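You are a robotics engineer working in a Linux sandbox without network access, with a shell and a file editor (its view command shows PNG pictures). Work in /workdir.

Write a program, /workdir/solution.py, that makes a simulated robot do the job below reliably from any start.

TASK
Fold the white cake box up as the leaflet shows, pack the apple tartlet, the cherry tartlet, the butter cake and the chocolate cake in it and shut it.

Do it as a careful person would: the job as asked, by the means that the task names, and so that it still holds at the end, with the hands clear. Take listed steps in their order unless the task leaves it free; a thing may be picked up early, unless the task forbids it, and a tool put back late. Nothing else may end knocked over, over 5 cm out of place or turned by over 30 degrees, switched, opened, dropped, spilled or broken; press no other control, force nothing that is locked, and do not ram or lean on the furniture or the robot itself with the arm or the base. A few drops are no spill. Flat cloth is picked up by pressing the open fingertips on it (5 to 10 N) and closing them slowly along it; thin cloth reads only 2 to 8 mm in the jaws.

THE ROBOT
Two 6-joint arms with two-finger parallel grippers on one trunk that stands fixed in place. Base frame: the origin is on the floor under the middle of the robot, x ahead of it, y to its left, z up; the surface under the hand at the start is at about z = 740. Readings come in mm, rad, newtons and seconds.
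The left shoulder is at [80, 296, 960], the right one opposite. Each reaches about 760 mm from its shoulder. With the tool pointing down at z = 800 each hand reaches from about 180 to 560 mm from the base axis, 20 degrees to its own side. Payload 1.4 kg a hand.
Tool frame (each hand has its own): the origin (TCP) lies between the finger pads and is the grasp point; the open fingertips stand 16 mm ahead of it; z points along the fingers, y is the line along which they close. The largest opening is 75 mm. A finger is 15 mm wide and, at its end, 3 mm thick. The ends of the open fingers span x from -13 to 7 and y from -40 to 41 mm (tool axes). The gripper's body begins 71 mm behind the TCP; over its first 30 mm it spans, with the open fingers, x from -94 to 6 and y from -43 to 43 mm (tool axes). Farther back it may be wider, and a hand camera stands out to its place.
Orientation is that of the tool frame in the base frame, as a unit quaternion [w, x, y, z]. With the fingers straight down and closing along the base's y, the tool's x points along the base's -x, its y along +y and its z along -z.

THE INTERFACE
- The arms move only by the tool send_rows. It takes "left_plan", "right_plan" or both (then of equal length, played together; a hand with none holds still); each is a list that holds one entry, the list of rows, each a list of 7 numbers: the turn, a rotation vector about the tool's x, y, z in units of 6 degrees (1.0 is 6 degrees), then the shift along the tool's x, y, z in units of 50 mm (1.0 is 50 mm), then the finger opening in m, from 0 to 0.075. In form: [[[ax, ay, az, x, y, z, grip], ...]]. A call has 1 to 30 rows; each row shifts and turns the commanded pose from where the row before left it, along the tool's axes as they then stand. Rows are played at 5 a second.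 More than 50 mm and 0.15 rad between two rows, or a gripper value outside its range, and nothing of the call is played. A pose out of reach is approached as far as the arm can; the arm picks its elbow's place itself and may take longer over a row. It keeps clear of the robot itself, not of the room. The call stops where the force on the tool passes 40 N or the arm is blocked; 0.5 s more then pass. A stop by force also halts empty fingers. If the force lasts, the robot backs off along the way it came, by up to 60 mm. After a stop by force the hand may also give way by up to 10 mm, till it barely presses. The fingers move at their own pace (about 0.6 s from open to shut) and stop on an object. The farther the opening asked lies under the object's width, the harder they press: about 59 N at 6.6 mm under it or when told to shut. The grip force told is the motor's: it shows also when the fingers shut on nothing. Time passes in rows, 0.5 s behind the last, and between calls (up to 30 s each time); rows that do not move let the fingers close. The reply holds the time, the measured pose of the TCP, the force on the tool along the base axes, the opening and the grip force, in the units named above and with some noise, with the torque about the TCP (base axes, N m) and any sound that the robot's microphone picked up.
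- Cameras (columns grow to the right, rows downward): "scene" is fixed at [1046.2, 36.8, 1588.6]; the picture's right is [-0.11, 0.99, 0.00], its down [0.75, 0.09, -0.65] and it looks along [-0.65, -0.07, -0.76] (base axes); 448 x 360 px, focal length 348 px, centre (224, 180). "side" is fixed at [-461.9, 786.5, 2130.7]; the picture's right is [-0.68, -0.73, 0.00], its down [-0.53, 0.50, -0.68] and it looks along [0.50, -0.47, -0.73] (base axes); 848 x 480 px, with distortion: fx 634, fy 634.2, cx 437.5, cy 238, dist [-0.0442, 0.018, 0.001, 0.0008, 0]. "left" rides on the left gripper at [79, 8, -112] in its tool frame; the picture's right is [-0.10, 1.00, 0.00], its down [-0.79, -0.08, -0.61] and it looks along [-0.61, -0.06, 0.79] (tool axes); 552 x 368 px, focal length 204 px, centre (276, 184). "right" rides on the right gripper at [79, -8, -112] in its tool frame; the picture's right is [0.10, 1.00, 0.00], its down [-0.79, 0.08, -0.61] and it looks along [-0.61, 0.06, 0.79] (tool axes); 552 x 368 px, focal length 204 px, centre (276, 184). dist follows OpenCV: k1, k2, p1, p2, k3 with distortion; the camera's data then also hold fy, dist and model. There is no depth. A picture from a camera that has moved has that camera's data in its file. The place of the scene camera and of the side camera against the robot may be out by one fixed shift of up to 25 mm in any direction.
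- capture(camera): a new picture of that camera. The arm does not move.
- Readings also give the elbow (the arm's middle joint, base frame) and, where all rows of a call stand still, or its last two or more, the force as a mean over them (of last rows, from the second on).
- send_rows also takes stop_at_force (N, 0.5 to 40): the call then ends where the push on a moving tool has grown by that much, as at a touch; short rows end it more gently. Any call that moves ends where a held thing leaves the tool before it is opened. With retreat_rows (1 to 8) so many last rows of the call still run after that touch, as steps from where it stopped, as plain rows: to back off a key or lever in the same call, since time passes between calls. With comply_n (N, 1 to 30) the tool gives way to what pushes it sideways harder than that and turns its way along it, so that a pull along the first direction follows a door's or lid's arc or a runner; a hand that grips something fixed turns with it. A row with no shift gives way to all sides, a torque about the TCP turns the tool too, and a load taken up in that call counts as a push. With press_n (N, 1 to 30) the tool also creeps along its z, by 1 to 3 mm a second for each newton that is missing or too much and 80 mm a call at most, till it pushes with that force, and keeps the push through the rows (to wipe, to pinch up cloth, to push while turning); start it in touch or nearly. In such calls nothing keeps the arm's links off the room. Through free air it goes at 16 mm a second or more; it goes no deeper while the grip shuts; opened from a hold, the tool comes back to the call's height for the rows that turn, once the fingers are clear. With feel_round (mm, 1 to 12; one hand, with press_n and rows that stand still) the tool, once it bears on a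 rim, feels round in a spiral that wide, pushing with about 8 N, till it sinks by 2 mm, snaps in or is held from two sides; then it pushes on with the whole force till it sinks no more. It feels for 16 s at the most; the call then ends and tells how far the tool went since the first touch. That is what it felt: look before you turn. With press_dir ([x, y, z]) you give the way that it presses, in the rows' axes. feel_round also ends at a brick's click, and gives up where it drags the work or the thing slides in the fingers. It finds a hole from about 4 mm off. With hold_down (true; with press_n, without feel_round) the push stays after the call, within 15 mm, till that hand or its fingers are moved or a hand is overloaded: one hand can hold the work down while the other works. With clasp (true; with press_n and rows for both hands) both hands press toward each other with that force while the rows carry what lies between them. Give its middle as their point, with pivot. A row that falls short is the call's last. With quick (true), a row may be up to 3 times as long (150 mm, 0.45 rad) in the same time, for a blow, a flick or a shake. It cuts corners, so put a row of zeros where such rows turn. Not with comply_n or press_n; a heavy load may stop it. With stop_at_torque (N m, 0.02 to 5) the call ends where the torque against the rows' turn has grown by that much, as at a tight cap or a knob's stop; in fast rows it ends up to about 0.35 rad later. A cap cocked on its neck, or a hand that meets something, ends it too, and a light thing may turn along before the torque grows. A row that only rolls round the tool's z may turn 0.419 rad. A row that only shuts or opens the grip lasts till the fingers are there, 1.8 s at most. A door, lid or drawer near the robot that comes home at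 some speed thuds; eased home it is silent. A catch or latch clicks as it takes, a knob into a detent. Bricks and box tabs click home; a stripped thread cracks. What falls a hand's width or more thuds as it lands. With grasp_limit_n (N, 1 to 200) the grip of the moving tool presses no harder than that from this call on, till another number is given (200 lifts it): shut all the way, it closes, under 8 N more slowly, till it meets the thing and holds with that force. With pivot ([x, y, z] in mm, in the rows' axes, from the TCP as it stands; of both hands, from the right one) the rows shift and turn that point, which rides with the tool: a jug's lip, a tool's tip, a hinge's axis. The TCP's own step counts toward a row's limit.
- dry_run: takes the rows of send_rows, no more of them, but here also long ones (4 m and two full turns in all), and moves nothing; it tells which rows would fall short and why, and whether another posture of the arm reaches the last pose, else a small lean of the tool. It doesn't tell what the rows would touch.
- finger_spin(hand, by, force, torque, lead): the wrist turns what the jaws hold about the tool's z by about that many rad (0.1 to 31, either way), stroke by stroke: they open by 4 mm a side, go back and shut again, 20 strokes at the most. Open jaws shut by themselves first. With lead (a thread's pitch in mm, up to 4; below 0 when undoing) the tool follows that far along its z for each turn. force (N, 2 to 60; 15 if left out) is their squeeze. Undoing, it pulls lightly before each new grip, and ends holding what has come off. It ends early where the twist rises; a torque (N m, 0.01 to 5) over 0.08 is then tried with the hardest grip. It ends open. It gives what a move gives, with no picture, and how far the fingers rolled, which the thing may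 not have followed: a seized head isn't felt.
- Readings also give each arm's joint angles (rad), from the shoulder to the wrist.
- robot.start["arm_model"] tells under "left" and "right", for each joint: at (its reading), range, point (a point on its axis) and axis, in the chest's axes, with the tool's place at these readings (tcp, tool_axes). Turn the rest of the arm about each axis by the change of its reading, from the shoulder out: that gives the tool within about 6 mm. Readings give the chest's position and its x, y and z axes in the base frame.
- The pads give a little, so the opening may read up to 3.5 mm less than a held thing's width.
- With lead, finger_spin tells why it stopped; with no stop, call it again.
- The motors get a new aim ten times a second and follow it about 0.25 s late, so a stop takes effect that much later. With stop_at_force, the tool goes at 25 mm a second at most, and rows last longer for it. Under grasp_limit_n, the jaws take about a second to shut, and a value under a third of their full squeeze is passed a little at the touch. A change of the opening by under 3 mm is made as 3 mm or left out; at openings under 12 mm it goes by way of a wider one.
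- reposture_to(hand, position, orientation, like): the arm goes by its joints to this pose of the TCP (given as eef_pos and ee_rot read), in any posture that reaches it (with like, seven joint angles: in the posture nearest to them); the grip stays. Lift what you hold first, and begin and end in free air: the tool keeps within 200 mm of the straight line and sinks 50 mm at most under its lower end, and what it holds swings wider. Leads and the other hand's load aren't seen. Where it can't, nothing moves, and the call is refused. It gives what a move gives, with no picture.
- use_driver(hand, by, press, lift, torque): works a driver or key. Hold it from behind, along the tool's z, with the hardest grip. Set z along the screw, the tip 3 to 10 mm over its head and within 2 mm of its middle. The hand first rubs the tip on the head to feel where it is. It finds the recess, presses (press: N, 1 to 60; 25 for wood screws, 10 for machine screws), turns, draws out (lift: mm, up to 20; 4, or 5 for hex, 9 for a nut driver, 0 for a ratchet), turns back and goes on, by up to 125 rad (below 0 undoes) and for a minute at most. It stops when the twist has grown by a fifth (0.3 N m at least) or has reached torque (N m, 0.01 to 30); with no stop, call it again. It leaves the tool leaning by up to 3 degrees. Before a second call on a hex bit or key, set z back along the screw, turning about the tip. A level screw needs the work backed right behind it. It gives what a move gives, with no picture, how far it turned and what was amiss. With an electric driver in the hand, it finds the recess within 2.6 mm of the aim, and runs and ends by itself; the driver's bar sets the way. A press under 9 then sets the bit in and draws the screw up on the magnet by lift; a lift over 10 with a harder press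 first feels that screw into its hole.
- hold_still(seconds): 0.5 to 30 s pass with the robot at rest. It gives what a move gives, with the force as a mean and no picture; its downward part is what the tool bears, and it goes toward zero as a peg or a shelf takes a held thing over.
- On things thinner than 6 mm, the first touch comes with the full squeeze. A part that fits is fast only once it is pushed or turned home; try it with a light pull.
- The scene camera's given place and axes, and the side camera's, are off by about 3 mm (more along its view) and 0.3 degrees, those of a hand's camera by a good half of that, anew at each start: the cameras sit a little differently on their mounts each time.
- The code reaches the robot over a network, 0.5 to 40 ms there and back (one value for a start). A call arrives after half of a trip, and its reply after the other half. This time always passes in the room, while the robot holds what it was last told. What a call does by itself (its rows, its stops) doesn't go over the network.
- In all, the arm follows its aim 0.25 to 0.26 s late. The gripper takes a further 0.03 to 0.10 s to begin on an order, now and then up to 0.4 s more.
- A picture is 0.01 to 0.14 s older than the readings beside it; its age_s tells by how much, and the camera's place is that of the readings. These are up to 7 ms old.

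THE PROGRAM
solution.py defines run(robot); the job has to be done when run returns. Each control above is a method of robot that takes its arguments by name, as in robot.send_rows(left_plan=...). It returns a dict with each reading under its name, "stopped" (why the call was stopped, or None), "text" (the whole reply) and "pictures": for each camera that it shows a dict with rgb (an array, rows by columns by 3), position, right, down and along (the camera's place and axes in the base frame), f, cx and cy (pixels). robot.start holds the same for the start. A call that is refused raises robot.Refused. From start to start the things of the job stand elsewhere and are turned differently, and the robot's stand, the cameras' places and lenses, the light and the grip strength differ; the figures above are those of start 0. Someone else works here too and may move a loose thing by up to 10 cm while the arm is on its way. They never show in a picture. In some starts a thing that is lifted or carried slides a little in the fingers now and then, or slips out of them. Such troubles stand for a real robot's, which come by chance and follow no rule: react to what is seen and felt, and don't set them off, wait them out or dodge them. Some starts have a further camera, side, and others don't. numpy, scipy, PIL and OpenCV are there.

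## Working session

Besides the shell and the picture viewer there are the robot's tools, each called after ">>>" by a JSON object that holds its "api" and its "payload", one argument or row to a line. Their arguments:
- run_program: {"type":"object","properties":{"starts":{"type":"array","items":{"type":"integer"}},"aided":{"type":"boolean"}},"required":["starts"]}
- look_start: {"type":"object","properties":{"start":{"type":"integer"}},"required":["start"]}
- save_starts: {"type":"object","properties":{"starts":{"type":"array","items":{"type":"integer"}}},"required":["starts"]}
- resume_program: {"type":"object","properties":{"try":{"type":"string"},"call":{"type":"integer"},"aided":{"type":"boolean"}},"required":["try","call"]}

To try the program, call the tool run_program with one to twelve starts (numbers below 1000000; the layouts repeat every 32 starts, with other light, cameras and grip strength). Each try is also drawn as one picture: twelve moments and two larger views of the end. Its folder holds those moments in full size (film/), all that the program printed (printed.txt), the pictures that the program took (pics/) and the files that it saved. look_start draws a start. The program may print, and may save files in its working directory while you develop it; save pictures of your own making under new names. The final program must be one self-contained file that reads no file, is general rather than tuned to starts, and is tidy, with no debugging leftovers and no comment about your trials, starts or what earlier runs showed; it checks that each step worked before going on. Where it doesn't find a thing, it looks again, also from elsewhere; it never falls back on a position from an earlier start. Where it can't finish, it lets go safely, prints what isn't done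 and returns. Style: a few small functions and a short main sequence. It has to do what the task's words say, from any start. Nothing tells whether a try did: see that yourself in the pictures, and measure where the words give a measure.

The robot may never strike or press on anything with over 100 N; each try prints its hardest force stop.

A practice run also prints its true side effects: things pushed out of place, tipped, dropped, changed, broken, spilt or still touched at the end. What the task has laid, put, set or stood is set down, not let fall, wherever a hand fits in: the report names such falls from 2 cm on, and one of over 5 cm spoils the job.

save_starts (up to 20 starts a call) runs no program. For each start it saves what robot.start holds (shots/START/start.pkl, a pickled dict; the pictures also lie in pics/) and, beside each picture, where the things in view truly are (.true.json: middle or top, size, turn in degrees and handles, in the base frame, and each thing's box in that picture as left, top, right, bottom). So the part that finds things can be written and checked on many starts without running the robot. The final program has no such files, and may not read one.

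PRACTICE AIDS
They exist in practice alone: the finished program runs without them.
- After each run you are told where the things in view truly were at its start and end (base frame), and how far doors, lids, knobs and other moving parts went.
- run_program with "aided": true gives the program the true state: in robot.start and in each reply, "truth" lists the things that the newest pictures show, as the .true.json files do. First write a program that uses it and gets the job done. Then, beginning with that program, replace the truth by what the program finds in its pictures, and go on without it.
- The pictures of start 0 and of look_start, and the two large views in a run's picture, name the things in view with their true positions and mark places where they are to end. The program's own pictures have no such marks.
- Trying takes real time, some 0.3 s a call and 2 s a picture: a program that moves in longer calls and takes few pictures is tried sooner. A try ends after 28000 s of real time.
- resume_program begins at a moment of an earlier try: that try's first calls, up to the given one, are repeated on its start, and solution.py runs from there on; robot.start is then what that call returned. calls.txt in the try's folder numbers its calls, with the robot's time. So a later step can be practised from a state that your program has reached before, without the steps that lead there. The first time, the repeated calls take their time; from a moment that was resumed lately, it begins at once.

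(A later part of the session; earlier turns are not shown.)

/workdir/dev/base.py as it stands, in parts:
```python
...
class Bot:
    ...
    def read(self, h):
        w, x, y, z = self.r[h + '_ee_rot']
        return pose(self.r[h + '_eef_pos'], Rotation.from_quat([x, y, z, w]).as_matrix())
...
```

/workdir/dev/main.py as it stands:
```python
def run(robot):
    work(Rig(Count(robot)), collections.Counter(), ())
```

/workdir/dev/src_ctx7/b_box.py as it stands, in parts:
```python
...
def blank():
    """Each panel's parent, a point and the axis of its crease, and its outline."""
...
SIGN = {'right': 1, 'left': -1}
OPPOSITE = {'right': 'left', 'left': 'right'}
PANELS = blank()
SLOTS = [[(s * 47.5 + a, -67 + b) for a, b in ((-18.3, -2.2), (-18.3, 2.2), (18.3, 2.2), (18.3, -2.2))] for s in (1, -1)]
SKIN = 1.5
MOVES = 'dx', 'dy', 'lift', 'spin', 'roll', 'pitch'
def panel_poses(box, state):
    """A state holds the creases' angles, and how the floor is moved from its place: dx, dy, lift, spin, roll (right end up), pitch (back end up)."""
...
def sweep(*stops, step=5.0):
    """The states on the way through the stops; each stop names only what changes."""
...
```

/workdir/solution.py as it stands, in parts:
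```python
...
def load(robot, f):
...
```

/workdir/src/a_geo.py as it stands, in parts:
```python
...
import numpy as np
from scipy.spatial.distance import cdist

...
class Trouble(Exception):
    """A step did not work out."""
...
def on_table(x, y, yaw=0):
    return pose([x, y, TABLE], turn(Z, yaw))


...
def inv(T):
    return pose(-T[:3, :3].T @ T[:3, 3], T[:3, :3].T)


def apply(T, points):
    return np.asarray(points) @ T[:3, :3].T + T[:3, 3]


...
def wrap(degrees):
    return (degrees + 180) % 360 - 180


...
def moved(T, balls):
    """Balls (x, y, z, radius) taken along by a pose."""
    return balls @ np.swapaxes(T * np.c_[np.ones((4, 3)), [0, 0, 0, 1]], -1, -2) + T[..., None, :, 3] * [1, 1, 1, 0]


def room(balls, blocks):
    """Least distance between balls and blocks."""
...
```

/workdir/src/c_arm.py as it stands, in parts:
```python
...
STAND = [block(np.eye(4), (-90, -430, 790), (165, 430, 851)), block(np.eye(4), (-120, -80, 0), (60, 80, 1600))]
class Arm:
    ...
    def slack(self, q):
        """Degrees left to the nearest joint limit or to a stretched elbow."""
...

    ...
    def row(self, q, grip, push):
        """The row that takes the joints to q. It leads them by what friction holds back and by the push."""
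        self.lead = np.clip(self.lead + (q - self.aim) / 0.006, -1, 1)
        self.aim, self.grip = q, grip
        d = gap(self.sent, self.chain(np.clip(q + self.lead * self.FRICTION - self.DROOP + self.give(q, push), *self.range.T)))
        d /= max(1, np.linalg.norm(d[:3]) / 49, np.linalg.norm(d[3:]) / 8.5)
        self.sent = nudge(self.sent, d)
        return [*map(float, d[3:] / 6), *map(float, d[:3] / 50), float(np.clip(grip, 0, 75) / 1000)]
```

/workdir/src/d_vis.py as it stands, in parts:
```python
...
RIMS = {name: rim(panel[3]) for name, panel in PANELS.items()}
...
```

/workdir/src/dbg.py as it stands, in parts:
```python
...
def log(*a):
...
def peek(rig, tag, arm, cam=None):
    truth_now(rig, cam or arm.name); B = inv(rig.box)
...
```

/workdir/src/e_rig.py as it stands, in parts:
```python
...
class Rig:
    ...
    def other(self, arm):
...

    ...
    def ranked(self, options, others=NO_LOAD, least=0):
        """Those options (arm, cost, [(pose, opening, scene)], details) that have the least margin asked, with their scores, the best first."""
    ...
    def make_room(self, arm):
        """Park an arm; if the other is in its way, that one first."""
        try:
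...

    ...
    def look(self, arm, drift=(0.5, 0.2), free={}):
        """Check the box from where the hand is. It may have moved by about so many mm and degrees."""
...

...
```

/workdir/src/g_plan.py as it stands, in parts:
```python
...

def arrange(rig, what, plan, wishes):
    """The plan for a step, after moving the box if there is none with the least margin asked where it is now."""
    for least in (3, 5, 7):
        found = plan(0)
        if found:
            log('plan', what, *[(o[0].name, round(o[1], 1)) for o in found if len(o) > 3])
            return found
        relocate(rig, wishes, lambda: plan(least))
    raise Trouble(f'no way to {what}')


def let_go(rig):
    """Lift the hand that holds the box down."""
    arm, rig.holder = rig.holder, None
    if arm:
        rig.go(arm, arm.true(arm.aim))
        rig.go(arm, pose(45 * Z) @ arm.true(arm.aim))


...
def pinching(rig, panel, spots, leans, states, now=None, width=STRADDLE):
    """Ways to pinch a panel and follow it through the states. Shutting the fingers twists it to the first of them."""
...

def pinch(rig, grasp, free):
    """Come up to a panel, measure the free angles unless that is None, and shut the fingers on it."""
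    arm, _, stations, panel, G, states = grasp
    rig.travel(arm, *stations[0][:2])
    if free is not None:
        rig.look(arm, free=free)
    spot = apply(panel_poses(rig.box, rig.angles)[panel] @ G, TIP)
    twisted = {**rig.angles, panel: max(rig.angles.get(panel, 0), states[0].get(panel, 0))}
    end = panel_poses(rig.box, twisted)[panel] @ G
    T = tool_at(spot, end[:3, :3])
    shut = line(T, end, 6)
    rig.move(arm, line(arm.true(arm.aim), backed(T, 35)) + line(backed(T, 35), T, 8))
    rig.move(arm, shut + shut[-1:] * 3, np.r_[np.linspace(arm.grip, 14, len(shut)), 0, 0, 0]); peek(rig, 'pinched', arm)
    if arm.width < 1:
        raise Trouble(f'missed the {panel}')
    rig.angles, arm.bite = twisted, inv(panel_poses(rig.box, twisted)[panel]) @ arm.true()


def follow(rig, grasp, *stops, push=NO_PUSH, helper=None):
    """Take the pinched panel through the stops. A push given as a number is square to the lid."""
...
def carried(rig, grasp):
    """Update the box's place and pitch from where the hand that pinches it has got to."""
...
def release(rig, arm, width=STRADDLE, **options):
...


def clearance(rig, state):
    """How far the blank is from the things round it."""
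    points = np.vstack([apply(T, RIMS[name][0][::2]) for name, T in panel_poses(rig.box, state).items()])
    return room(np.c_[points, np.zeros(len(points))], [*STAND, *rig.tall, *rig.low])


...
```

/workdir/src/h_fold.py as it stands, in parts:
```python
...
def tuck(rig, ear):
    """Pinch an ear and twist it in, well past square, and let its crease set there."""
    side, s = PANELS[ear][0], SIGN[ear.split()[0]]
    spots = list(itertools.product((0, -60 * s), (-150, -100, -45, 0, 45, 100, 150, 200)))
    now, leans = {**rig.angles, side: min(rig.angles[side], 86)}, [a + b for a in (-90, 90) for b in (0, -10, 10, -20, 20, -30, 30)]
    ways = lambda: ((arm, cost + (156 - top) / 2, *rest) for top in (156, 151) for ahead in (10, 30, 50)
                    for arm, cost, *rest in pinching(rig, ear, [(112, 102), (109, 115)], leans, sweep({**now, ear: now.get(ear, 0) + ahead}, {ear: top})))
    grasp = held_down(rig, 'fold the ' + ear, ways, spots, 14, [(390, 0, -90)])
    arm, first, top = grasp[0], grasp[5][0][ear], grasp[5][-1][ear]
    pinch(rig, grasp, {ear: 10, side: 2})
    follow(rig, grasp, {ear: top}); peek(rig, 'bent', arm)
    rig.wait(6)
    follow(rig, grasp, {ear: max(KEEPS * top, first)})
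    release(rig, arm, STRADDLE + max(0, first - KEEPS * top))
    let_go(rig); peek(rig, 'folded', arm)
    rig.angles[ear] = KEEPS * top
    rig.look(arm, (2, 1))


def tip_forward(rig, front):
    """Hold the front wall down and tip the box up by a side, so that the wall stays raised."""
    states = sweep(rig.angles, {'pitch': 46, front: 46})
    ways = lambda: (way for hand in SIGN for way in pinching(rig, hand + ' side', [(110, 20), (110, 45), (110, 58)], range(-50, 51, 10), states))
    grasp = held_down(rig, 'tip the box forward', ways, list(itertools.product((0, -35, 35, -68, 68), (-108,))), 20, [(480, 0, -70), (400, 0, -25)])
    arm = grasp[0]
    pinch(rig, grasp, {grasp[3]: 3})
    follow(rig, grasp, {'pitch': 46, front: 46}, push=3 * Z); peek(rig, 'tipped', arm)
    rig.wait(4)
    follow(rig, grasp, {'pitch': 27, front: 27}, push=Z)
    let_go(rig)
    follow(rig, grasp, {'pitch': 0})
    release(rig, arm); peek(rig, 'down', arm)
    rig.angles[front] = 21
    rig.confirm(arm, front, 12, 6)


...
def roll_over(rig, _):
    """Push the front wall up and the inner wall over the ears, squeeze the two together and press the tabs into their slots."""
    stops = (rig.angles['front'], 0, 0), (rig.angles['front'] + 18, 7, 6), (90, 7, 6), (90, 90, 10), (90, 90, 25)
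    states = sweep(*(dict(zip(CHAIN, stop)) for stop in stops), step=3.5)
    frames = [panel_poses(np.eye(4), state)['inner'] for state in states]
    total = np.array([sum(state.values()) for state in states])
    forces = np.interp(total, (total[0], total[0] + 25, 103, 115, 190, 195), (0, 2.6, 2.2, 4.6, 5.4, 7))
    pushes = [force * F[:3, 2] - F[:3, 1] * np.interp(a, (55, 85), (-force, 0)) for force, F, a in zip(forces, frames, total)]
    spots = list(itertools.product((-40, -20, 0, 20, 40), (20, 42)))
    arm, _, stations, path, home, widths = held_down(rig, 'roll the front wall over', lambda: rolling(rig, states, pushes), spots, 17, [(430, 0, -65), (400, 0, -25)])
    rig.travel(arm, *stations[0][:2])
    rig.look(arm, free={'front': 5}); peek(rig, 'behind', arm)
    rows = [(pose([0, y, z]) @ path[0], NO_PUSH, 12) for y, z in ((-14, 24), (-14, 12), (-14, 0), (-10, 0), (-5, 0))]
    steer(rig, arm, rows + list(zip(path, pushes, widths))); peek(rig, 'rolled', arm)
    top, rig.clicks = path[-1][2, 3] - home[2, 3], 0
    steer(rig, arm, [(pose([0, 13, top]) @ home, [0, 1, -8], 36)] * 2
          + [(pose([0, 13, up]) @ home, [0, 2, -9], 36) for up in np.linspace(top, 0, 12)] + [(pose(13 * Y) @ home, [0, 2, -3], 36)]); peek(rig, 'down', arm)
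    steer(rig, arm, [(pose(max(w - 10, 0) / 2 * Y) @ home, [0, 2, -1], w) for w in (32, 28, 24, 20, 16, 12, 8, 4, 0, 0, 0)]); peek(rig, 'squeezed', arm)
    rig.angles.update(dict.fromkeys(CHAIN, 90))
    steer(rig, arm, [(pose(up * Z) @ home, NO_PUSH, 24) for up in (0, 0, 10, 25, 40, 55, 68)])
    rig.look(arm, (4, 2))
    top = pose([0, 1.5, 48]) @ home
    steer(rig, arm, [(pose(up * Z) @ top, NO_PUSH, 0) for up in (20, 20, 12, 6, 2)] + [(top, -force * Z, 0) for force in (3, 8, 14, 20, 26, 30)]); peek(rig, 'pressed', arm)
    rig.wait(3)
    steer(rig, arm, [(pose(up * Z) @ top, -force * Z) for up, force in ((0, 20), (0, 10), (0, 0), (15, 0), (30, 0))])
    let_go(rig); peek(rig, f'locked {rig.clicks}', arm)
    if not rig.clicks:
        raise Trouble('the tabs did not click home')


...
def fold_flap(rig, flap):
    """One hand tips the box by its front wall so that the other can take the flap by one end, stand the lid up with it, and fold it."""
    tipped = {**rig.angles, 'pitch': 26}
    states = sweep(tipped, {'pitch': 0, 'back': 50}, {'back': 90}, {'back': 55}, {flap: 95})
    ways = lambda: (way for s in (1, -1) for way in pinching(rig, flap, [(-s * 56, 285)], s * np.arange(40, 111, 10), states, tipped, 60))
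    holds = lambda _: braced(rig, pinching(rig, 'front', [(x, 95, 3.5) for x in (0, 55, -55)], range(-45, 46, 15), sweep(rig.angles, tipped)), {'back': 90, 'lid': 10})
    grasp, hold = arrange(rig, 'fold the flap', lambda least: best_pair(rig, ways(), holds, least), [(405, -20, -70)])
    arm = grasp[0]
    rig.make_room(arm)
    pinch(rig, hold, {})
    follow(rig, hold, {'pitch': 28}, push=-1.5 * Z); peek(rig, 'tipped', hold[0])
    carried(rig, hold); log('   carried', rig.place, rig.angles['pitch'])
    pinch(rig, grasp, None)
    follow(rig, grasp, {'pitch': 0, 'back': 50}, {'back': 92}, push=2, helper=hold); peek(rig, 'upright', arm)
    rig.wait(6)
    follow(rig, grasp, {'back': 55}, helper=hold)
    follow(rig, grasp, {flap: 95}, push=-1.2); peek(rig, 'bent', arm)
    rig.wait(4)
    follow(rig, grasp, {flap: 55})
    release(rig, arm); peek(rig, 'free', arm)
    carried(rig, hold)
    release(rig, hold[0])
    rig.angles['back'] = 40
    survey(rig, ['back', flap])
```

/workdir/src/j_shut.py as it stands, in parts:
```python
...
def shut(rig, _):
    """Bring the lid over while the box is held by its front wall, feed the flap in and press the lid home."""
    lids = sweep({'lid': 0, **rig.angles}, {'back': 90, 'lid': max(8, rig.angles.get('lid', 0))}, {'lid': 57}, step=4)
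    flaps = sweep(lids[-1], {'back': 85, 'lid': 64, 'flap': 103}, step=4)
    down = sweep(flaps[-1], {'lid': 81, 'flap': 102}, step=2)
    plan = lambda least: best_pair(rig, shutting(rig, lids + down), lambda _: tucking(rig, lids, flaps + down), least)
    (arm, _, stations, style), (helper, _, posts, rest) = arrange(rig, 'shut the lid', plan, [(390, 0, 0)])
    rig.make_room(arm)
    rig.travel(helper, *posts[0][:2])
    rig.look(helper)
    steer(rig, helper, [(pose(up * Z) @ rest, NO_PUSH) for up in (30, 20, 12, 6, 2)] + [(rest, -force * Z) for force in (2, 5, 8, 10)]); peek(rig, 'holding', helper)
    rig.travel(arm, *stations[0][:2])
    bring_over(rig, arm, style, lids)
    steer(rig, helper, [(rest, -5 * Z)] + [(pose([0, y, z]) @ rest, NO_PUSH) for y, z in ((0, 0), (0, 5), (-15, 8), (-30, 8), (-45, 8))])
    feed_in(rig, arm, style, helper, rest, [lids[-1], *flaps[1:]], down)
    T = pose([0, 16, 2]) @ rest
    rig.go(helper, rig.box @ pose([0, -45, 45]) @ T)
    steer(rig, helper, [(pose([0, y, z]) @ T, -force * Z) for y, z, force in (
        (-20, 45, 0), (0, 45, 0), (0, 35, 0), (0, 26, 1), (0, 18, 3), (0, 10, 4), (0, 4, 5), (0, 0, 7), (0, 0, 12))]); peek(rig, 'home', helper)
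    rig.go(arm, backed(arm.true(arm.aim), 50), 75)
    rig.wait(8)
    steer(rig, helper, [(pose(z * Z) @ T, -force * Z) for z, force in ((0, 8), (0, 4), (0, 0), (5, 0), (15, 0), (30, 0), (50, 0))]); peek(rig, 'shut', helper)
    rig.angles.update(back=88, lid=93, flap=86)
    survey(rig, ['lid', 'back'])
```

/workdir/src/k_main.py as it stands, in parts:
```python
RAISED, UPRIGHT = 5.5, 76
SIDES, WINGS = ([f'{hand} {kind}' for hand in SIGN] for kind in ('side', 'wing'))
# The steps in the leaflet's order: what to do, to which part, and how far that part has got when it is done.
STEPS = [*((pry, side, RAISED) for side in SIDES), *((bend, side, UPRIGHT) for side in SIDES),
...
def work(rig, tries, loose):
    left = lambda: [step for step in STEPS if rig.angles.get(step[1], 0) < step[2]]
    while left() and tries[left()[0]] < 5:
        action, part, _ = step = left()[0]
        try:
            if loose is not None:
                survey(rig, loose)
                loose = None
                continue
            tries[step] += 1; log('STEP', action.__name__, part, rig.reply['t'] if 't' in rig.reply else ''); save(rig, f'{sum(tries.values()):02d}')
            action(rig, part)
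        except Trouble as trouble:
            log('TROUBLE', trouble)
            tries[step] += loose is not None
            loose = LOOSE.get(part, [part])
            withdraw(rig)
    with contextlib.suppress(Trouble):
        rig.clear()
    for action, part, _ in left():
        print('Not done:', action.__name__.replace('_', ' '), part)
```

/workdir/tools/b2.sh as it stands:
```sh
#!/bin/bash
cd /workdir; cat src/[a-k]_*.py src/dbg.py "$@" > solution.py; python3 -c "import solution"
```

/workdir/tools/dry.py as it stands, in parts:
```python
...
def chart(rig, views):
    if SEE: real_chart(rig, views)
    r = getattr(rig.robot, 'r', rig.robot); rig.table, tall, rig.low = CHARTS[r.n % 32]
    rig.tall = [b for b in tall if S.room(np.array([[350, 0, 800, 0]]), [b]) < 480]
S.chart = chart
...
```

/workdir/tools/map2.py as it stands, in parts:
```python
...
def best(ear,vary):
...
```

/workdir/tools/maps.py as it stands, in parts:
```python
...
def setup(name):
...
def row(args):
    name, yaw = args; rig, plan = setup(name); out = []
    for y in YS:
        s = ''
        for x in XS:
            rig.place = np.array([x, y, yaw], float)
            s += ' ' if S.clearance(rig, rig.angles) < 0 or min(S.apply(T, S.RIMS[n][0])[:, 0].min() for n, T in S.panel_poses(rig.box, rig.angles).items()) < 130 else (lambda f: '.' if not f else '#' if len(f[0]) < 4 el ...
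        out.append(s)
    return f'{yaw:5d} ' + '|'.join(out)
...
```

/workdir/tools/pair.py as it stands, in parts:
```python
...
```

```bash
cd /workdir && cp -r src dev/src_ctx8 && python3 - <<'E'
p='src/g_plan.py'; s=open(p).read()
i=s.index('def clearance(')
s=s[:i]+'''PLACES = np.array(list(itertools.product(range(280, 561, 20), range(-200, 201, 25), range(-180, 180, 10))), float)


def stretched(places):
    """Places (x, y, yaw) as points that lie as far apart as the box has to move between them."""
    x, y, yaw = np.transpose(places)
    return np.c_[x, y, 130 * np.cos(np.radians(yaw)), 130 * np.sin(np.radians(yaw))]


def free(rig, places):
    """At which places the blank lies well on the table and clear of the things round it. Near its own place it may be as close to them as now."""
    points = np.vstack([apply(T, RIMS[name][0][::3]) for name, T in panel_poses(np.eye(4), rig.angles).items()])
    balls, things, places = np.c_[points, np.zeros(len(points))], [*STAND, *rig.tall, *rig.low], np.r_[[rig.place], places]
    gaps = np.array([min(room(moved(on_table(*place), balls), things), cv2.pointPolygonTest(rig.table, place[:2], True) - 45) for place in places])
    return (gaps > np.minimum(12, gaps[0] - 2 + 0.1 * cdist(stretched(places), stretched(places[:1]))[:, 0]))[1:]


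def way_to(rig, wishes, good):
    """A chain of free places back to the box's own from one that is good, sought near those wished for and their mirror images."""
    places = np.r_[[rig.place], PLACES[free(rig, PLACES)]]
    points, wishes = stretched(places), stretched(wishes + [(x, -y, -180 - yaw) for x, y, yaw in wishes])
    far, before = dijkstra(KDTree(points).sparse_distance_matrix(KDTree(points), 42), indices=0, return_predecessors=True)
    order = np.argsort(0.15 * far + cdist(points, wishes, 'seuclidean', V=(1, 3, 1, 1)).min(1))
    try:
        for k in [k for k in order if 0 < far[k] < np.inf][:400]:
            rig.place = places[k]
            if good():
                return places[list(itertools.takewhile(bool, itertools.accumulate(before, lambda k, _: before[k], initial=k)))]
    finally:
        rig.place = places[0]
    raise Trouble('no good place for the box')


def shifted(rig, place):
    dx, dy = (inv(rig.box) @ on_table(*place))[:2, 3]
    return {'dx': dx, 'dy': dy, 'spin': wrap(place[2] - rig.place[2])}


def drag(rig, chain):
    """Drag the box by a side straight to the first place of the chain that it can be brought to. Returns the places before that."""
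    sides = [side for side in SIDES if rig.angles.get(side, 0) > 60]
    for n, goal in enumerate(chain):
        states = sweep(rig.angles, shifted(rig, goal))
        ways = (way for side in sides for way in pinching(rig, side, [(116, y) for y in (-35, 0, 35)], range(-40, 41, 10), states))
        if free(rig, np.linspace(rig.place, np.r_[goal[:2], rig.place[2] + states[-1]['spin']], len(states))).all() and (best := rig.ranked(ways)):
            log('plan move', rig.place.round(), goal)
            grasp = best[0][1]
            rig.make_room(rig.other(grasp[0]))
            pinch(rig, grasp, {grasp[3]: 3})
            follow(rig, grasp, shifted(rig, goal))
            carried(rig, grasp)
            release(rig, grasp[0])
            rig.look(grasp[0], (4, 2)); peek(rig, 'moved', grasp[0])
            return chain[:n]
    raise Trouble('no way to drag the box')


def arrange(rig, what, plan, wishes):
    """The plan for a step, after moving the box if there is none where it is now. A plan is asked for with the least margin that it must have."""
    for now, there in ((0, 2), (-2, 4), (-3, 6)):
        if found := plan(now):
            log('plan', what, *[(o[0].name, round(o[1], 1)) for o in found if len(o) > 3])
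            return found
        chain = way_to(rig, wishes, lambda: plan(there))
        while len(chain):
            chain = drag(rig, chain)
    raise Trouble(f'no way to {what}')
'''
a=s.index('def arrange('); b=s.index('def let_go(')
s=s[:a]+s[b:]
s=s.replace("def pinch(rig, grasp, free):","def pinch(rig, grasp, loose):").replace("measure the free angles unless","measure the loose angles unless").replace("    if free is not None:\n        rig.look(arm, free=free)","    if loose is not None:\n        rig.look(arm, free=loose)")
open(p,'w').write(s)
p='src/a_geo.py'; s=open(p).read()
s=s.replace("from scipy.spatial.distance import cdist","from scipy.sparse.csgraph import dijkstra\nfrom scipy.spatial import KDTree\nfrom scipy.spatial.distance import cdist")
open(p,'w').write(s)
p='src/k_main.py'; s=open(p).read()
s=s.replace("SIDES, WINGS = ([f'{hand} {kind}' for hand in SIGN] for kind in ('side', 'wing'))\n","")
open(p,'w').write(s)
p='src/b_box.py'; s=open(p).read()
s=s.replace("PANELS = blank()\n","PANELS = blank()\nSIDES, WINGS = ([f'{hand} {kind}' for hand in SIGN] for kind in ('side', 'wing'))\n")
open(p,'w').write(s)
p='src/h_fold.py'; s=open(p).read()
s=s.replace("spots, 14, [(390, 0, -90)])","spots, 14, [(390, 0, -105), (340, 0, -10)])")
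s=s.replace("[(480, 0, -70), (400, 0, -25)])","[(480, 0, -70), (420, 0, -50), (400, 0, -25)])")
s=s.replace("[(430, 0, -65), (400, 0, -25)])","[(400, -30, -45), (400, 0, -25)])")
s=s.replace("least), [(405, -20, -70)])","least), [(390, 0, -75), (400, 0, -45), (400, 0, -15)])")
open(p,'w').write(s)
p='src/j_shut.py'; s=open(p).read()
s=s.replace("[(390, 0, 0)]","[(390, 0, 0), (460, 0, 0)]")
open(p,'w').write(s)
E
sed -i 's/S.clearance(rig, rig.angles) < 0 or //' tools/maps.py
tools/b2.sh dev/main.py && time python3 tools/dry.py -v 20 4 2>&1 | cut -c1-150
```

```text
20: TROUBLE no free way for the right arm @15 after fold the right back ear at [ 340.   50. -170.] sim 300s cpu 15s moves 2
    plan pry up the right side ('left', 0.0) ('right', np.float64(1.0)) @0
    plan pry up the left side ('right', 7.8) ('left', np.float64(0.0)) @0
    plan bend the right side ('right', 7.8) ('left', np.float64(1.0)) @1
    plan bend the left side ('left', 1.0) ('right', np.float64(4.6)) @2
    plan fold the right front ear ('right', 3.8) ('left', np.float64(0.0)) @3
    plan move [ 403.   38. -104.] [ 400.   25. -130.] @14
    plan move [ 400.   25. -130.] [ 340.   50. -170.] @14
    plan fold the right back ear ('right', 1.2) ('left', np.float64(0.0)) @14
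    TROUBLE no free way for the right arm @15
4: ok sim 1026s cpu 13s moves 9
    plan pry up the right side ('right', 3.8) ('left', np.float64(0.0)) @0
    plan pry up the left side ('left', 0.0) ('right', np.float64(0.0)) @0
    plan bend the right side ('left', 2.0) ('right', np.float64(4.9)) @0
    plan bend the left side ('right', 10.5) ('left', np.float64(1.0)) @1
    plan move [468.  69.  95.] [480.  75. 160.] @2
    plan move [480.  75. 160.] [ 460.   75. -140.] @2
    plan move [460.  75. 220.] [ 400.    0. -110.] @2
    plan fold the right front ear ('right', 6.2) ('left', np.float64(1.0)) @2
    plan fold the right back ear ('right', 3.8) ('left', np.float64(0.0)) @3
    plan fold the left front ear ('left', 6.2) ('right', np.float64(1.0)) @3
    plan move [400.   0. 250.] [400.   0. -80.] @5
    plan fold the left back ear ('left', 1.2) ('right', np.float64(0.0)) @5
    plan move [400.   0. 280.] [420.   0. -50.] @6
    plan tip the box forward ('left', 0.0) ('right', np.float64(5.7)) @7
    plan move [420.   0. 310.] [400. -25. -50.] @8
    plan roll the front wall over ('right', 3.8) ('left', np.float64(5.9)) @9
    plan move [400. -25. 310.] [340.   0. -90.] @10
    plan pry up the right wing ('left', 4.8) ('right', np.float64(0.0)) @10
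    plan pry up the left wing ('right', 4.8) ('left', np.float64(0.0)) @10
    plan bend the right wing ('right', 3.8) ('left', np.float64(1.0)) @10
    plan bend the left wing ('left', 5.8) ('right', np.float64(1.9)) @10
    plan move [340.  -0. 270.] [380.   0. -80.] @11
    plan fold the flap ('left', 0.0) ('right', 0.0) @12
    plan cakes [266. 327. 766.] [351. 339. 766.] [ 337. -260.  766.] [ 299. -338.  766.] @12
    plan pack the cakes @12
    plan pack left [266. 327. 766.] [-35. -28.  21.] lean 0 @12
    plan pack left [351. 339. 766.] [-35.  31.  21.] lean 10 @12
    plan pack right [ 337. -260.  766.] [35. 31. 21.] lean 20 @12
    plan pack right [ 299. -338.  766.] [ 35. -28.  21.] lean 10 @12
    plan move [380.   0. 280.] [460.   0.   0.] @13
    plan shut the lid ('left', 0.0) ('right', 0.0) @13
real	0m15.159s
user	0m27.748s
sys	0m0.453s
```

```bash
cd /workdir && python3 tools/pair.py tuck:right_back 400,0,-110 400,0,-90 380,0,-120 2>&1 | cut -c1-200; python3 tools/maps.py -y=-60,0,60 -w=-180,-89,15 -l=4 tuck:right_back tuck:right_front
```

```text
400,0,-110
 alone:
right 1.2 {}
right 1.2 {}
right 3.8 {}
 holds:
left 0.0 {'stand': (20, 1)}
left 1.0 {}
 pairs (own, hold, apart, sent apart, sent stand):
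   right 3.8 1.0 [20.  20.  15.9 15.2 27.2] [ -60.7 -104.8   19.5] [ 0.3 -0.2 -0.9] [ 0.4  0.  -0.9]
   right 1.2 1.0 [16.7 20.  11.1 10.9 27.2] [ -60.7 -104.8   19.5] [ 0.3 -0.2 -0.9] [ 0.4  0.  -0.9]
   right 6.2 1.0 [20.  20.  10.5 10.3 27.2] [ -60.7 -104.8   19.5] [ 0.3 -0.2 -0.9] [ 0.4  0.1 -0.9]
   right 3.8 1.0 [16.7 20.  10.4 10.3 27.2] [ -60.7 -104.8   19.5] [ 0.3 -0.2 -0.9] [ 0.4  0.1 -0.9]
400,0,-90
 alone:
right 3.8 {'J6': (-4, 7)}
right 6.2 {'J6': (-4, 7)}
right 8.8 {'J6': (-4, 7)}
 holds:
left 1.8 {}
left 0.0 {}
 pairs (own, hold, apart, sent apart, sent stand):
   right 3.8 0.0 [-3.8 19.5 11.1  6.5 -3.2] [ -59.2 -100.6   19. ] [ 0.  0. -1.] [ 0.2  0.1 -1. ]
   right 3.8 1.8 [-3.8 20.  -0.9  3.4 -2.4] [  -8.  -147.2   19.2] [-0.2 -0.6 -0.8] [ 0.2  0.1 -1. ]
   right 3.8 1.8 [-3.8 20.   4.4 17.2 48.9] [-69.4 197.7  17.4] [ 0.2 -0.5 -0.8] [ 0.2  0.1 -1. ]
   right 3.8 1.8 [-3.8 11.9  3.7  0.7 48.9] [-68.9 148.1  16.7] [ 0.2 -0.5 -0.8] [ 0.2  0.1 -1. ]
380,0,-120
 alone:
right 1.2 {}
right 1.2 {}
right 1.2 {}
 holds:
left 1.8 {}
left 0.0 {}
 pairs (own, hold, apart, sent apart, sent stand):
   right 3.8 1.0 [20.  20.  14.5 13.9 23.5] [ -60.  -104.9   19.5] [ 0.3 -0.2 -0.9] [ 0.4 -0.1 -0.9]
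   right 1.2 1.0 [16.7 20.  11.5 11.3 23.5] [ -60.  -104.9   19.5] [ 0.3 -0.2 -0.9] [ 0.4 -0.1 -0.9]
   right 3.8 0.0 [20.  20.  16.3 12.8 10.3] [ -59.8 -149.    19. ] [ 0.  0. -1.] [ 0.4 -0.1 -0.9]
   right 1.2 0.0 [16.7 20.  18.2 12.5 10.3] [ -59.8 -149.    19. ] [ 0.  0. -1.] [ 0.4 -0.1 -0.9]
x [300, 330, 360, 390, 420, 450, 480, 510, 540] y [-60, 0, 60]
tuck:right_back                       tuck:right_front                   
 -180 rrRRRRRRR|rrRRRRRRR|rrRRLRRRR    -180 llLLLLLLL|lLLLLLLLL|lLLLLLLLL
 -165 RRRRRRRRR|RRRRRRRRR|RRRRRRRRR    -165 ..lRRRRlR|.llLLLLLL|.llLLLLLL
 -150 RRRRRRRRR|RRRRRRRRR|RRRRRRRRR    -150 ....RRRRR|...lRRRRR|...lRRRRR
 -135  RRRRRRRR| RRRRRRRR| RRRRRRRR    -135  ..rrRRRR| ..rrRRRR| ..rrRRRR
 -120  .RRRRRRR| .RRRRRRR| RRRRRRR.    -120  ..rrRRRR| ..rrRRRR| ..rrRRRR
 -105  ..RRRR..| R.RRRRR.| RRRRRR..    -105  ..RrRrRR| ..lrRRRR| ..RRRRRR
  -90  R.......| RR......| RRR.....     -90  ..rRr.rr| ..rRRrrr| .RRRRrrr
```

```bash
cd /workdir && cat > /tmp/t1.py <<'E'
import sys; sys.path.insert(0,'/workdir/tools')
from maps import *
from solution import *
CH=pickle.load(open('/workdir/shots/charts.pkl','rb'))
def corners(b):
    T=inv(np.r_[b[:,:4],[[0,0,0,1]]]); return T[:2,3].round(), (2*b[:,4]).round(), round(np.degrees(np.arctan2(T[1,0],T[0,0])))
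t,tall,low=CH[20]
print(t.round().tolist())
for b in tall+low: print(corners(b))
rig,plan=setup('tuck:right_back')
rig.table=t
for pl in ([403,38,-104],[400,0,-110],[400,25,-110]):
    rig.place=np.array(pl,float)
    for tl,lw in (([],[]),(tall,[]),([],low)):
        rig.tall,rig.low=tl,lw; print(pl,bool(plan(0)),bool(plan(2)))
E
python3 /tmp/t1.py
```

```text
[[436.0, -656.0], [516.0, -652.0], [828.0, -636.0], [872.0, -632.0], [888.0, 88.0], [896.0, 508.0], [896.0, 688.0], [768.0, 696.0], [744.0, 696.0], [400.0, 680.0], [352.0, 664.0], [344.0, 660.0], [308.0, 632.0], [252.0, 588.0], [212.0, 556.0], [152.0, -444.0], [148.0, -520.0], [148.0, -528.0], [176.0, -572.0], [212.0, -628.0], [228.0, -652.0], [288.0, -656.0]]
(array([866., 114.]), array([ 36.,  10., 300.]), -174)
(array([840., 142.]), array([ 62.,  10., 300.]), 105)
(array([776., 180.]), array([113.,  10., 300.]), 172)
(array([718., 226.]), array([ 76.,  10., 300.]), 93)
(array([730., 272.]), array([ 32.,  10., 300.]), 30)
(array([760., 270.]), array([ 38.,  10., 300.]), -32)
(array([832., 264.]), array([112.,  10., 300.]), 4)
(array([886., 192.]), array([152.,  10., 300.]), -92)
(array([ 164., -422.]), array([ 20.,  10., 300.]), 143)
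(array([ 160., -314.]), array([204.,  10., 300.]), 88)
(array([ 176., -200.]), array([ 34.,  10., 300.]), 45)
(array([ 210., -206.]), array([ 57.,  10., 300.]), -39)
(array([ 238., -318.]), array([188.,  10., 300.]), -86)
(array([ 208., -420.]), array([ 74.,  10., 300.]), -167)
(array([ 614., -356.]), array([410.,  10., 300.]), 77)
(array([ 704., -158.]), array([ 88.,  10., 300.]), -3)
(array([ 756., -146.]), array([ 32.,  10., 300.]), 60)
(array([ 822., -124.]), array([117.,  10., 300.]), 8)
(array([ 880., -164.]), array([ 96.,  10., 300.]), -90)
(array([ 862., -220.]), array([ 39.,  10., 300.]), -156)
(array([ 862., -250.]), array([ 57.,  10., 300.]), -51)
(array([ 874., -430.]), array([316.,  10., 300.]), -92)
(array([ 804., -592.]), array([128.,  10., 300.]), -176)
(array([ 654., -576.]), array([177.,  10., 300.]), 167)
(array([364., 336.]), array([182., 102.,  28.]), 90)
(array([ 339., -329.]), array([182., 101.,  28.]), 4)
[403, 38, -104] True True
[403, 38, -104] False False
[403, 38, -104] True True
[400, 0, -110] True True
[400, 0, -110] False False
[400, 0, -110] True True
[400, 25, -110] True True
[400, 25, -110] False False
[400, 25, -110] True True
```

```bash
cd /workdir && ls shots/20/pics tools runs | tr '\n' ' '; cat tools/m.py | head -20; grep -l charts.pkl tools/* dev/* 2>/dev/null
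```

```text
runs: 003_start0 004_start0 005_start20 005_start8 006_start20 007_start20 008_start20 009_start20 010_start20 011_start20 012_start20 013_start20 014_start20 015_start20 016_start20 017_start20 018_start20 019_start20 020_start20 021_start20 022_start20 023_start20 024_start10 024_start11 024_start17 024_start20 025_start20 026_start20 027_start20 028_start20 029_start20 030_start20 031_start20 032_start20 033_start20 034_start20 035_start20 036_start20 037_start20 038_start20 039_start20 040_start20 041_start20 043_start2 043_start21 043_start26 043_start7 044_start2 044_start26 044_start7  shots/20/pics: 000_left.json 000_left.png 000_left.true.json 000_right.json 000_right.png 000_right.true.json 000_scene.json 000_scene.png 000_scene.true.json 000_side.json 000_side.png 000_side.true.json  tools: L S an1.py an2.py an3.py an4.py an5.py an6.py b.sh b2.sh beam.py cakes.py chartall.py col.py dry.py fitcol.py fitcol2.py fitcol3.py geom.py m.py map1.py map2.py map3.py maps.py mapx.py ortho.py pair.py plan1.py reach.py summ.py t1.py t2.py t3.py t4.py t5.py top.py util.py #!/usr/bin/env python3
# montage: m.py out cols scale files...   (file may be name:l,t,r,b  and/or end with @ to turn 180)
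import sys
from PIL import Image, ImageDraw
out,cols,sc=sys.argv[1],int(sys.argv[2]),float(sys.argv[3])
ims=[]
for f in sys.argv[4:]:
    t=f.endswith('@'); f=f.rstrip('@')
    n,_,c=f.partition(':')
    m=Image.open(n).convert('RGB')
    if c: m=m.crop(tuple(map(int,c.split(','))))
    if t: m=m.rotate(180)
    m=m.resize((int(m.width*sc),int(m.height*sc)),Image.LANCZOS)
    ImageDraw.Draw(m).text((3,3),n.split('/')[-1][:-4],fill=(255,255,0))
    ims.append(m)
w=max(m.width for m in ims);h=max(m.height for m in ims)
W=Image.new('RGB',(w*cols,h*((len(ims)+cols-1)//cols)))
for i,m in enumerate(ims): W.paste(m,((i%cols)*w,(i//cols)*h))
W.save('view/'+out+'.png')
tools/chartall.py
tools/dry.py
```

```bash
cd /workdir && cat tools/chartall.py; python3 tools/m.py out 2 1.0 shots/20/pics/000_scene.png shots/20/pics/000_right.png
```

```text
"""obstacles of each layout from its start pictures -> shots/charts.pkl, view/out.png"""
import sys,pickle,json,glob; sys.path.insert(0,'/workdir')
from solution import *
def truth(n):
    return {t['name']: t for f in glob.glob(f'/workdir/shots/{n}/pics/*.true.json') for t in json.load(open(f))['things']}
def picture(rig, views):
    im=np.median([np.dstack([np.where(v.at(np.ones(v.shape))>.5,v.at(v.rgb[...,c]),0) for c in range(3)]) for v in views[:1]],0).astype(np.uint8).copy()
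    px=lambda P: np.int32((np.array(P)[:,:2]-GRID[0,0,:2])/CELL)
    cv2.polylines(im,[px(rig.table)],True,(0,255,0))
    for bs,c in ((rig.low,(255,255,0)),(rig.tall,(255,0,0))):
        for b in bs:
            T=inv(np.r_[b[:,:4],[[0,0,0,1]]]); cv2.polylines(im,[px(apply(T,b[:,4]*[[1,1,0],[1,-1,0],[-1,-1,0],[-1,1,0]]))],True,c)
    cv2.polylines(im,[px(f[0]) for f in faces(rig.box,rig.angles)[1::3]],True,(255,0,255))
    return np.rot90(im[::-1],1)[:,::1]
if __name__=='__main__':
  out={}; ims=[]
  for n in range(32):
    st=pickle.load(open(f'/workdir/shots/{n}/start.pkl','rb')); b=truth(n)['white cake box']
    class R: start=st
    rig=Rig(R); rig.place=np.array([*b['centre'][:2],b['yaw']]); views=[]
    for cam in ('left','right','scene'):
        v=View(st['pictures'][cam])
        for p in v.search(rig.place,{})[:1]:
            C=inv(on_table(*p))@v.pose; f=v.fit(C,np.diag(np.square([25,25,15,4,4,4.])),{}, {}, FAR)
            if f: v.pose=rig.box@nudge(C,f[0]); views.append(v)
    chart(rig,views); out[n]=(rig.table,rig.tall,rig.low); ims.append(picture(rig,views[::-1])); print(n,len(rig.low),len(rig.tall),end=' | ')
  pickle.dump(out,open('/workdir/shots/charts.pkl','wb'))
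  from PIL import Image
  Image.fromarray(np.vstack([np.hstack(ims[i:i+4]) for i in range(0,16,4)])).save('/workdir/view/out.png')
```

View /workdir/view/out.png

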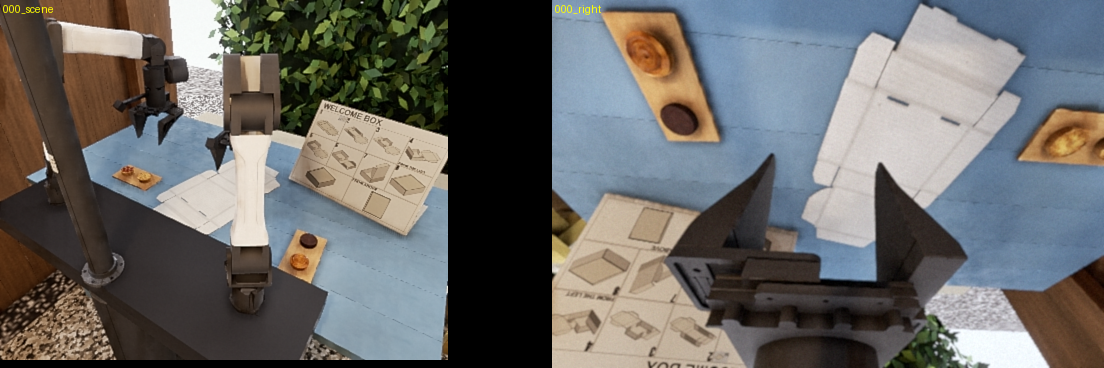

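```bash
cd /workdir && sed -i 's/rig.tall = \[b for b in tall if S.room(np.array(\[\[350, 0, 800, 0\]\]), \[b\]) < 480\]/rig.tall = [b for b in tall if S.room(np.array([[350, 0, 800, 0]]), [b]) < 480 and -b[:, :3].T[0] @ b[:, 3] > 330]/' tools/dry.py && grep -n "rig.tall = " tools/dry.py && time python3 tools/dry.py 2>&1 | cut -c1-170
```

```text
56:    rig.tall = [b for b in tall if S.room(np.array([[350, 0, 800, 0]]), [b]) < 480 and -b[:, :3].T[0] @ b[:, 3] > 330]
multiprocessing.pool.RemoteTraceback: 
"""
Traceback (most recent call last):
  File "/workdir/tools/dry.py", line 81, in one
    with contextlib.redirect_stdout(text): S.run(r)
                                           ~~~~~^^^
  File "/workdir/solution.py", line 1575, in run
    work(Rig(Count(robot)), collections.Counter(), ())
    ~~~~^^^^^^^^^^^^^^^^^^^^^^^^^^^^^^^^^^^^^^^^^^^^^^
  File "/workdir/solution.py", line 1465, in work
    action(rig, part)
    ~~~~~~^^^^^^^^^^^
  File "/workdir/solution.py", line 1134, in tip_forward
    grasp = held_down(rig, 'tip the box forward', ways, list(itertools.product((0, -35, 35, -68, 68), (-108,))), 20, [(480, 0, -70), (420, 0, -50), (400, 0, -25)])
  File "/workdir/solution.py", line 891, in held_down
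    option, (holder, _, _, G, force) = arrange(rig, what, lambda least: best_pair(rig, ways(), holds, least), wishes)
                                       ~~~~~~~^^^^^^^^^^^^^^^^^^^^^^^^^^^^^^^^^^^^^^^^^^^^^^^^^^^^^^^^^^^^^^^^^^^^^^^
  File "/workdir/solution.py", line 1026, in arrange
    chain = drag(rig, chain)
  File "/workdir/solution.py", line 1012, in drag
    release(rig, grasp[0])
    ~~~~~~~^^^^^^^^^^^^^^^
  File "/workdir/solution.py", line 958, in release
    rig.move(arm, [T] * 2 + line(T, backed(T, 45)), width, **options)
    ~~~~~~~~^^^^^^^^^^^^^^^^^^^^^^^^^^^^^^^^^^^^^^^^^^^^^^^^^^^^^^^^^
  File "/workdir/solution.py", line 641, in move
    self.together({arm: (poses, grip, push)}, **options)
    ~~~~~~~~~~~~~^^^^^^^^^^^^^^^^^^^^^^^^^^^^^^^^^^^^^^^
  File "/workdir/solution.py", line 637, in together
    if not self.play(plans, **options):
           ~~~~~~~~~^^^^^^^^^^^^^^^^^^
  File "/workdir/tools/dry.py", line 39, in play
    assert arm.slack(q) > -3, ('out of reach', arm.name, np.degrees(q))
           ^^^^^^^^^^^^^^^^^
AssertionError: ('out of reach', 'left', array([13.1, 70.6, 34. , 92.7, 79.6, 21. ]))
"""

The above exception was the direct cause of the following exception:

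Traceback (most recent call last):
  File "/workdir/tools/dry.py", line 93, in <module>
    for line in p.imap(one, ns): print(line, flush=True)
                ~~~~~~^^^^^^^^^
AssertionError: ('out of reach', 'left', array([13.1, 70.6, 34. , 92.7, 79.6, 21. ]))
real	0m9.347s
user	0m17.682s
sys	0m0.400s
```

```bash
cd /workdir && python3 - <<'E'
p='tools/dry.py'; s=open(p).read()
s=s.replace("""assert arm.slack(q) > -3, ('out of reach', arm.name, np.degrees(q))
""","""if arm.slack(q) < -8: raise S.Trouble(f'out of reach {arm.name} {np.degrees(q).round()}')
            q = np.clip(q, *arm.range.T)
""")
open(p,'w').write(s)
p='src/c_arm.py'; s=open(p).read()
s=s.replace("""        self.lead = np.clip(self.lead + (q - self.aim) / 0.006, -1, 1)
""","""        q = np.clip(q, *self.range.T)
        self.lead = np.clip(self.lead + (q - self.aim) / 0.006, -1, 1)
""")
open(p,'w').write(s)
E
tools/b2.sh dev/main.py && time python3 tools/dry.py 2>&1 | cut -c1-170
```

```text
0: TROUBLE no good place for the box @78 after tip the box forward at [480.  75. -80.] sim 460s cpu 78s moves 4
1: ok sim 987s cpu 14s moves 7
2: ok sim 1001s cpu 12s moves 8
3: ok sim 979s cpu 13s moves 7
4: ok sim 1026s cpu 13s moves 9
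5: ok sim 967s cpu 10s moves 6
6: ok sim 956s cpu 12s moves 6
7: ok sim 1004s cpu 12s moves 7
8: ok sim 984s cpu 15s moves 8
9: ok sim 997s cpu 15s moves 8
10: ok sim 969s cpu 11s moves 6
11: ok sim 980s cpu 11s moves 6
12: ok sim 1027s cpu 20s moves 9
13: ok sim 953s cpu 11s moves 5
14: ok sim 1012s cpu 17s moves 10
15: ok sim 1066s cpu 59s moves 12
16: ok sim 996s cpu 15s moves 8
17: ok sim 1029s cpu 16s moves 10
18: ok sim 1029s cpu 18s moves 9
19: ok sim 957s cpu 13s moves 6
20: ok sim 958s cpu 12s moves 6
21: TROUBLE no way to drag the box @1 after pry up the left side at [520. 147.  79.] sim 97s cpu 1s moves 0
22: TROUBLE no way to drag the box @3 after move [386. 13. 69.] [440. -50. 30.] @2 at [440. -50.  30.] sim 189s cpu 3s moves 1
23: TROUBLE no way to drag the box @1 after  at [490. 160. -43.] sim 31s cpu 1s moves 0
24: ok sim 997s cpu 11s moves 7
25: TROUBLE no way to drag the box @17 after move [380. 0. -60.] [360. 0. -50.] @17 at [360.   0. -50.] sim 467s cpu 17s moves 5
26: ok sim 946s cpu 8s moves 5
27: ok sim 987s cpu 15s moves 8
28: ok sim 997s cpu 11s moves 6
29: ok sim 979s cpu 11s moves 7
30: TROUBLE no way to drag the box @13 after move [380. 50. -70.] [360. 50. -10.] @13 at [360.  50. -10.] sim 889s cpu 13s moves 7
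31: ok sim 984s cpu 15s moves 8
real	4m18.138s
user	8m14.796s
sys	0m5.336s
```

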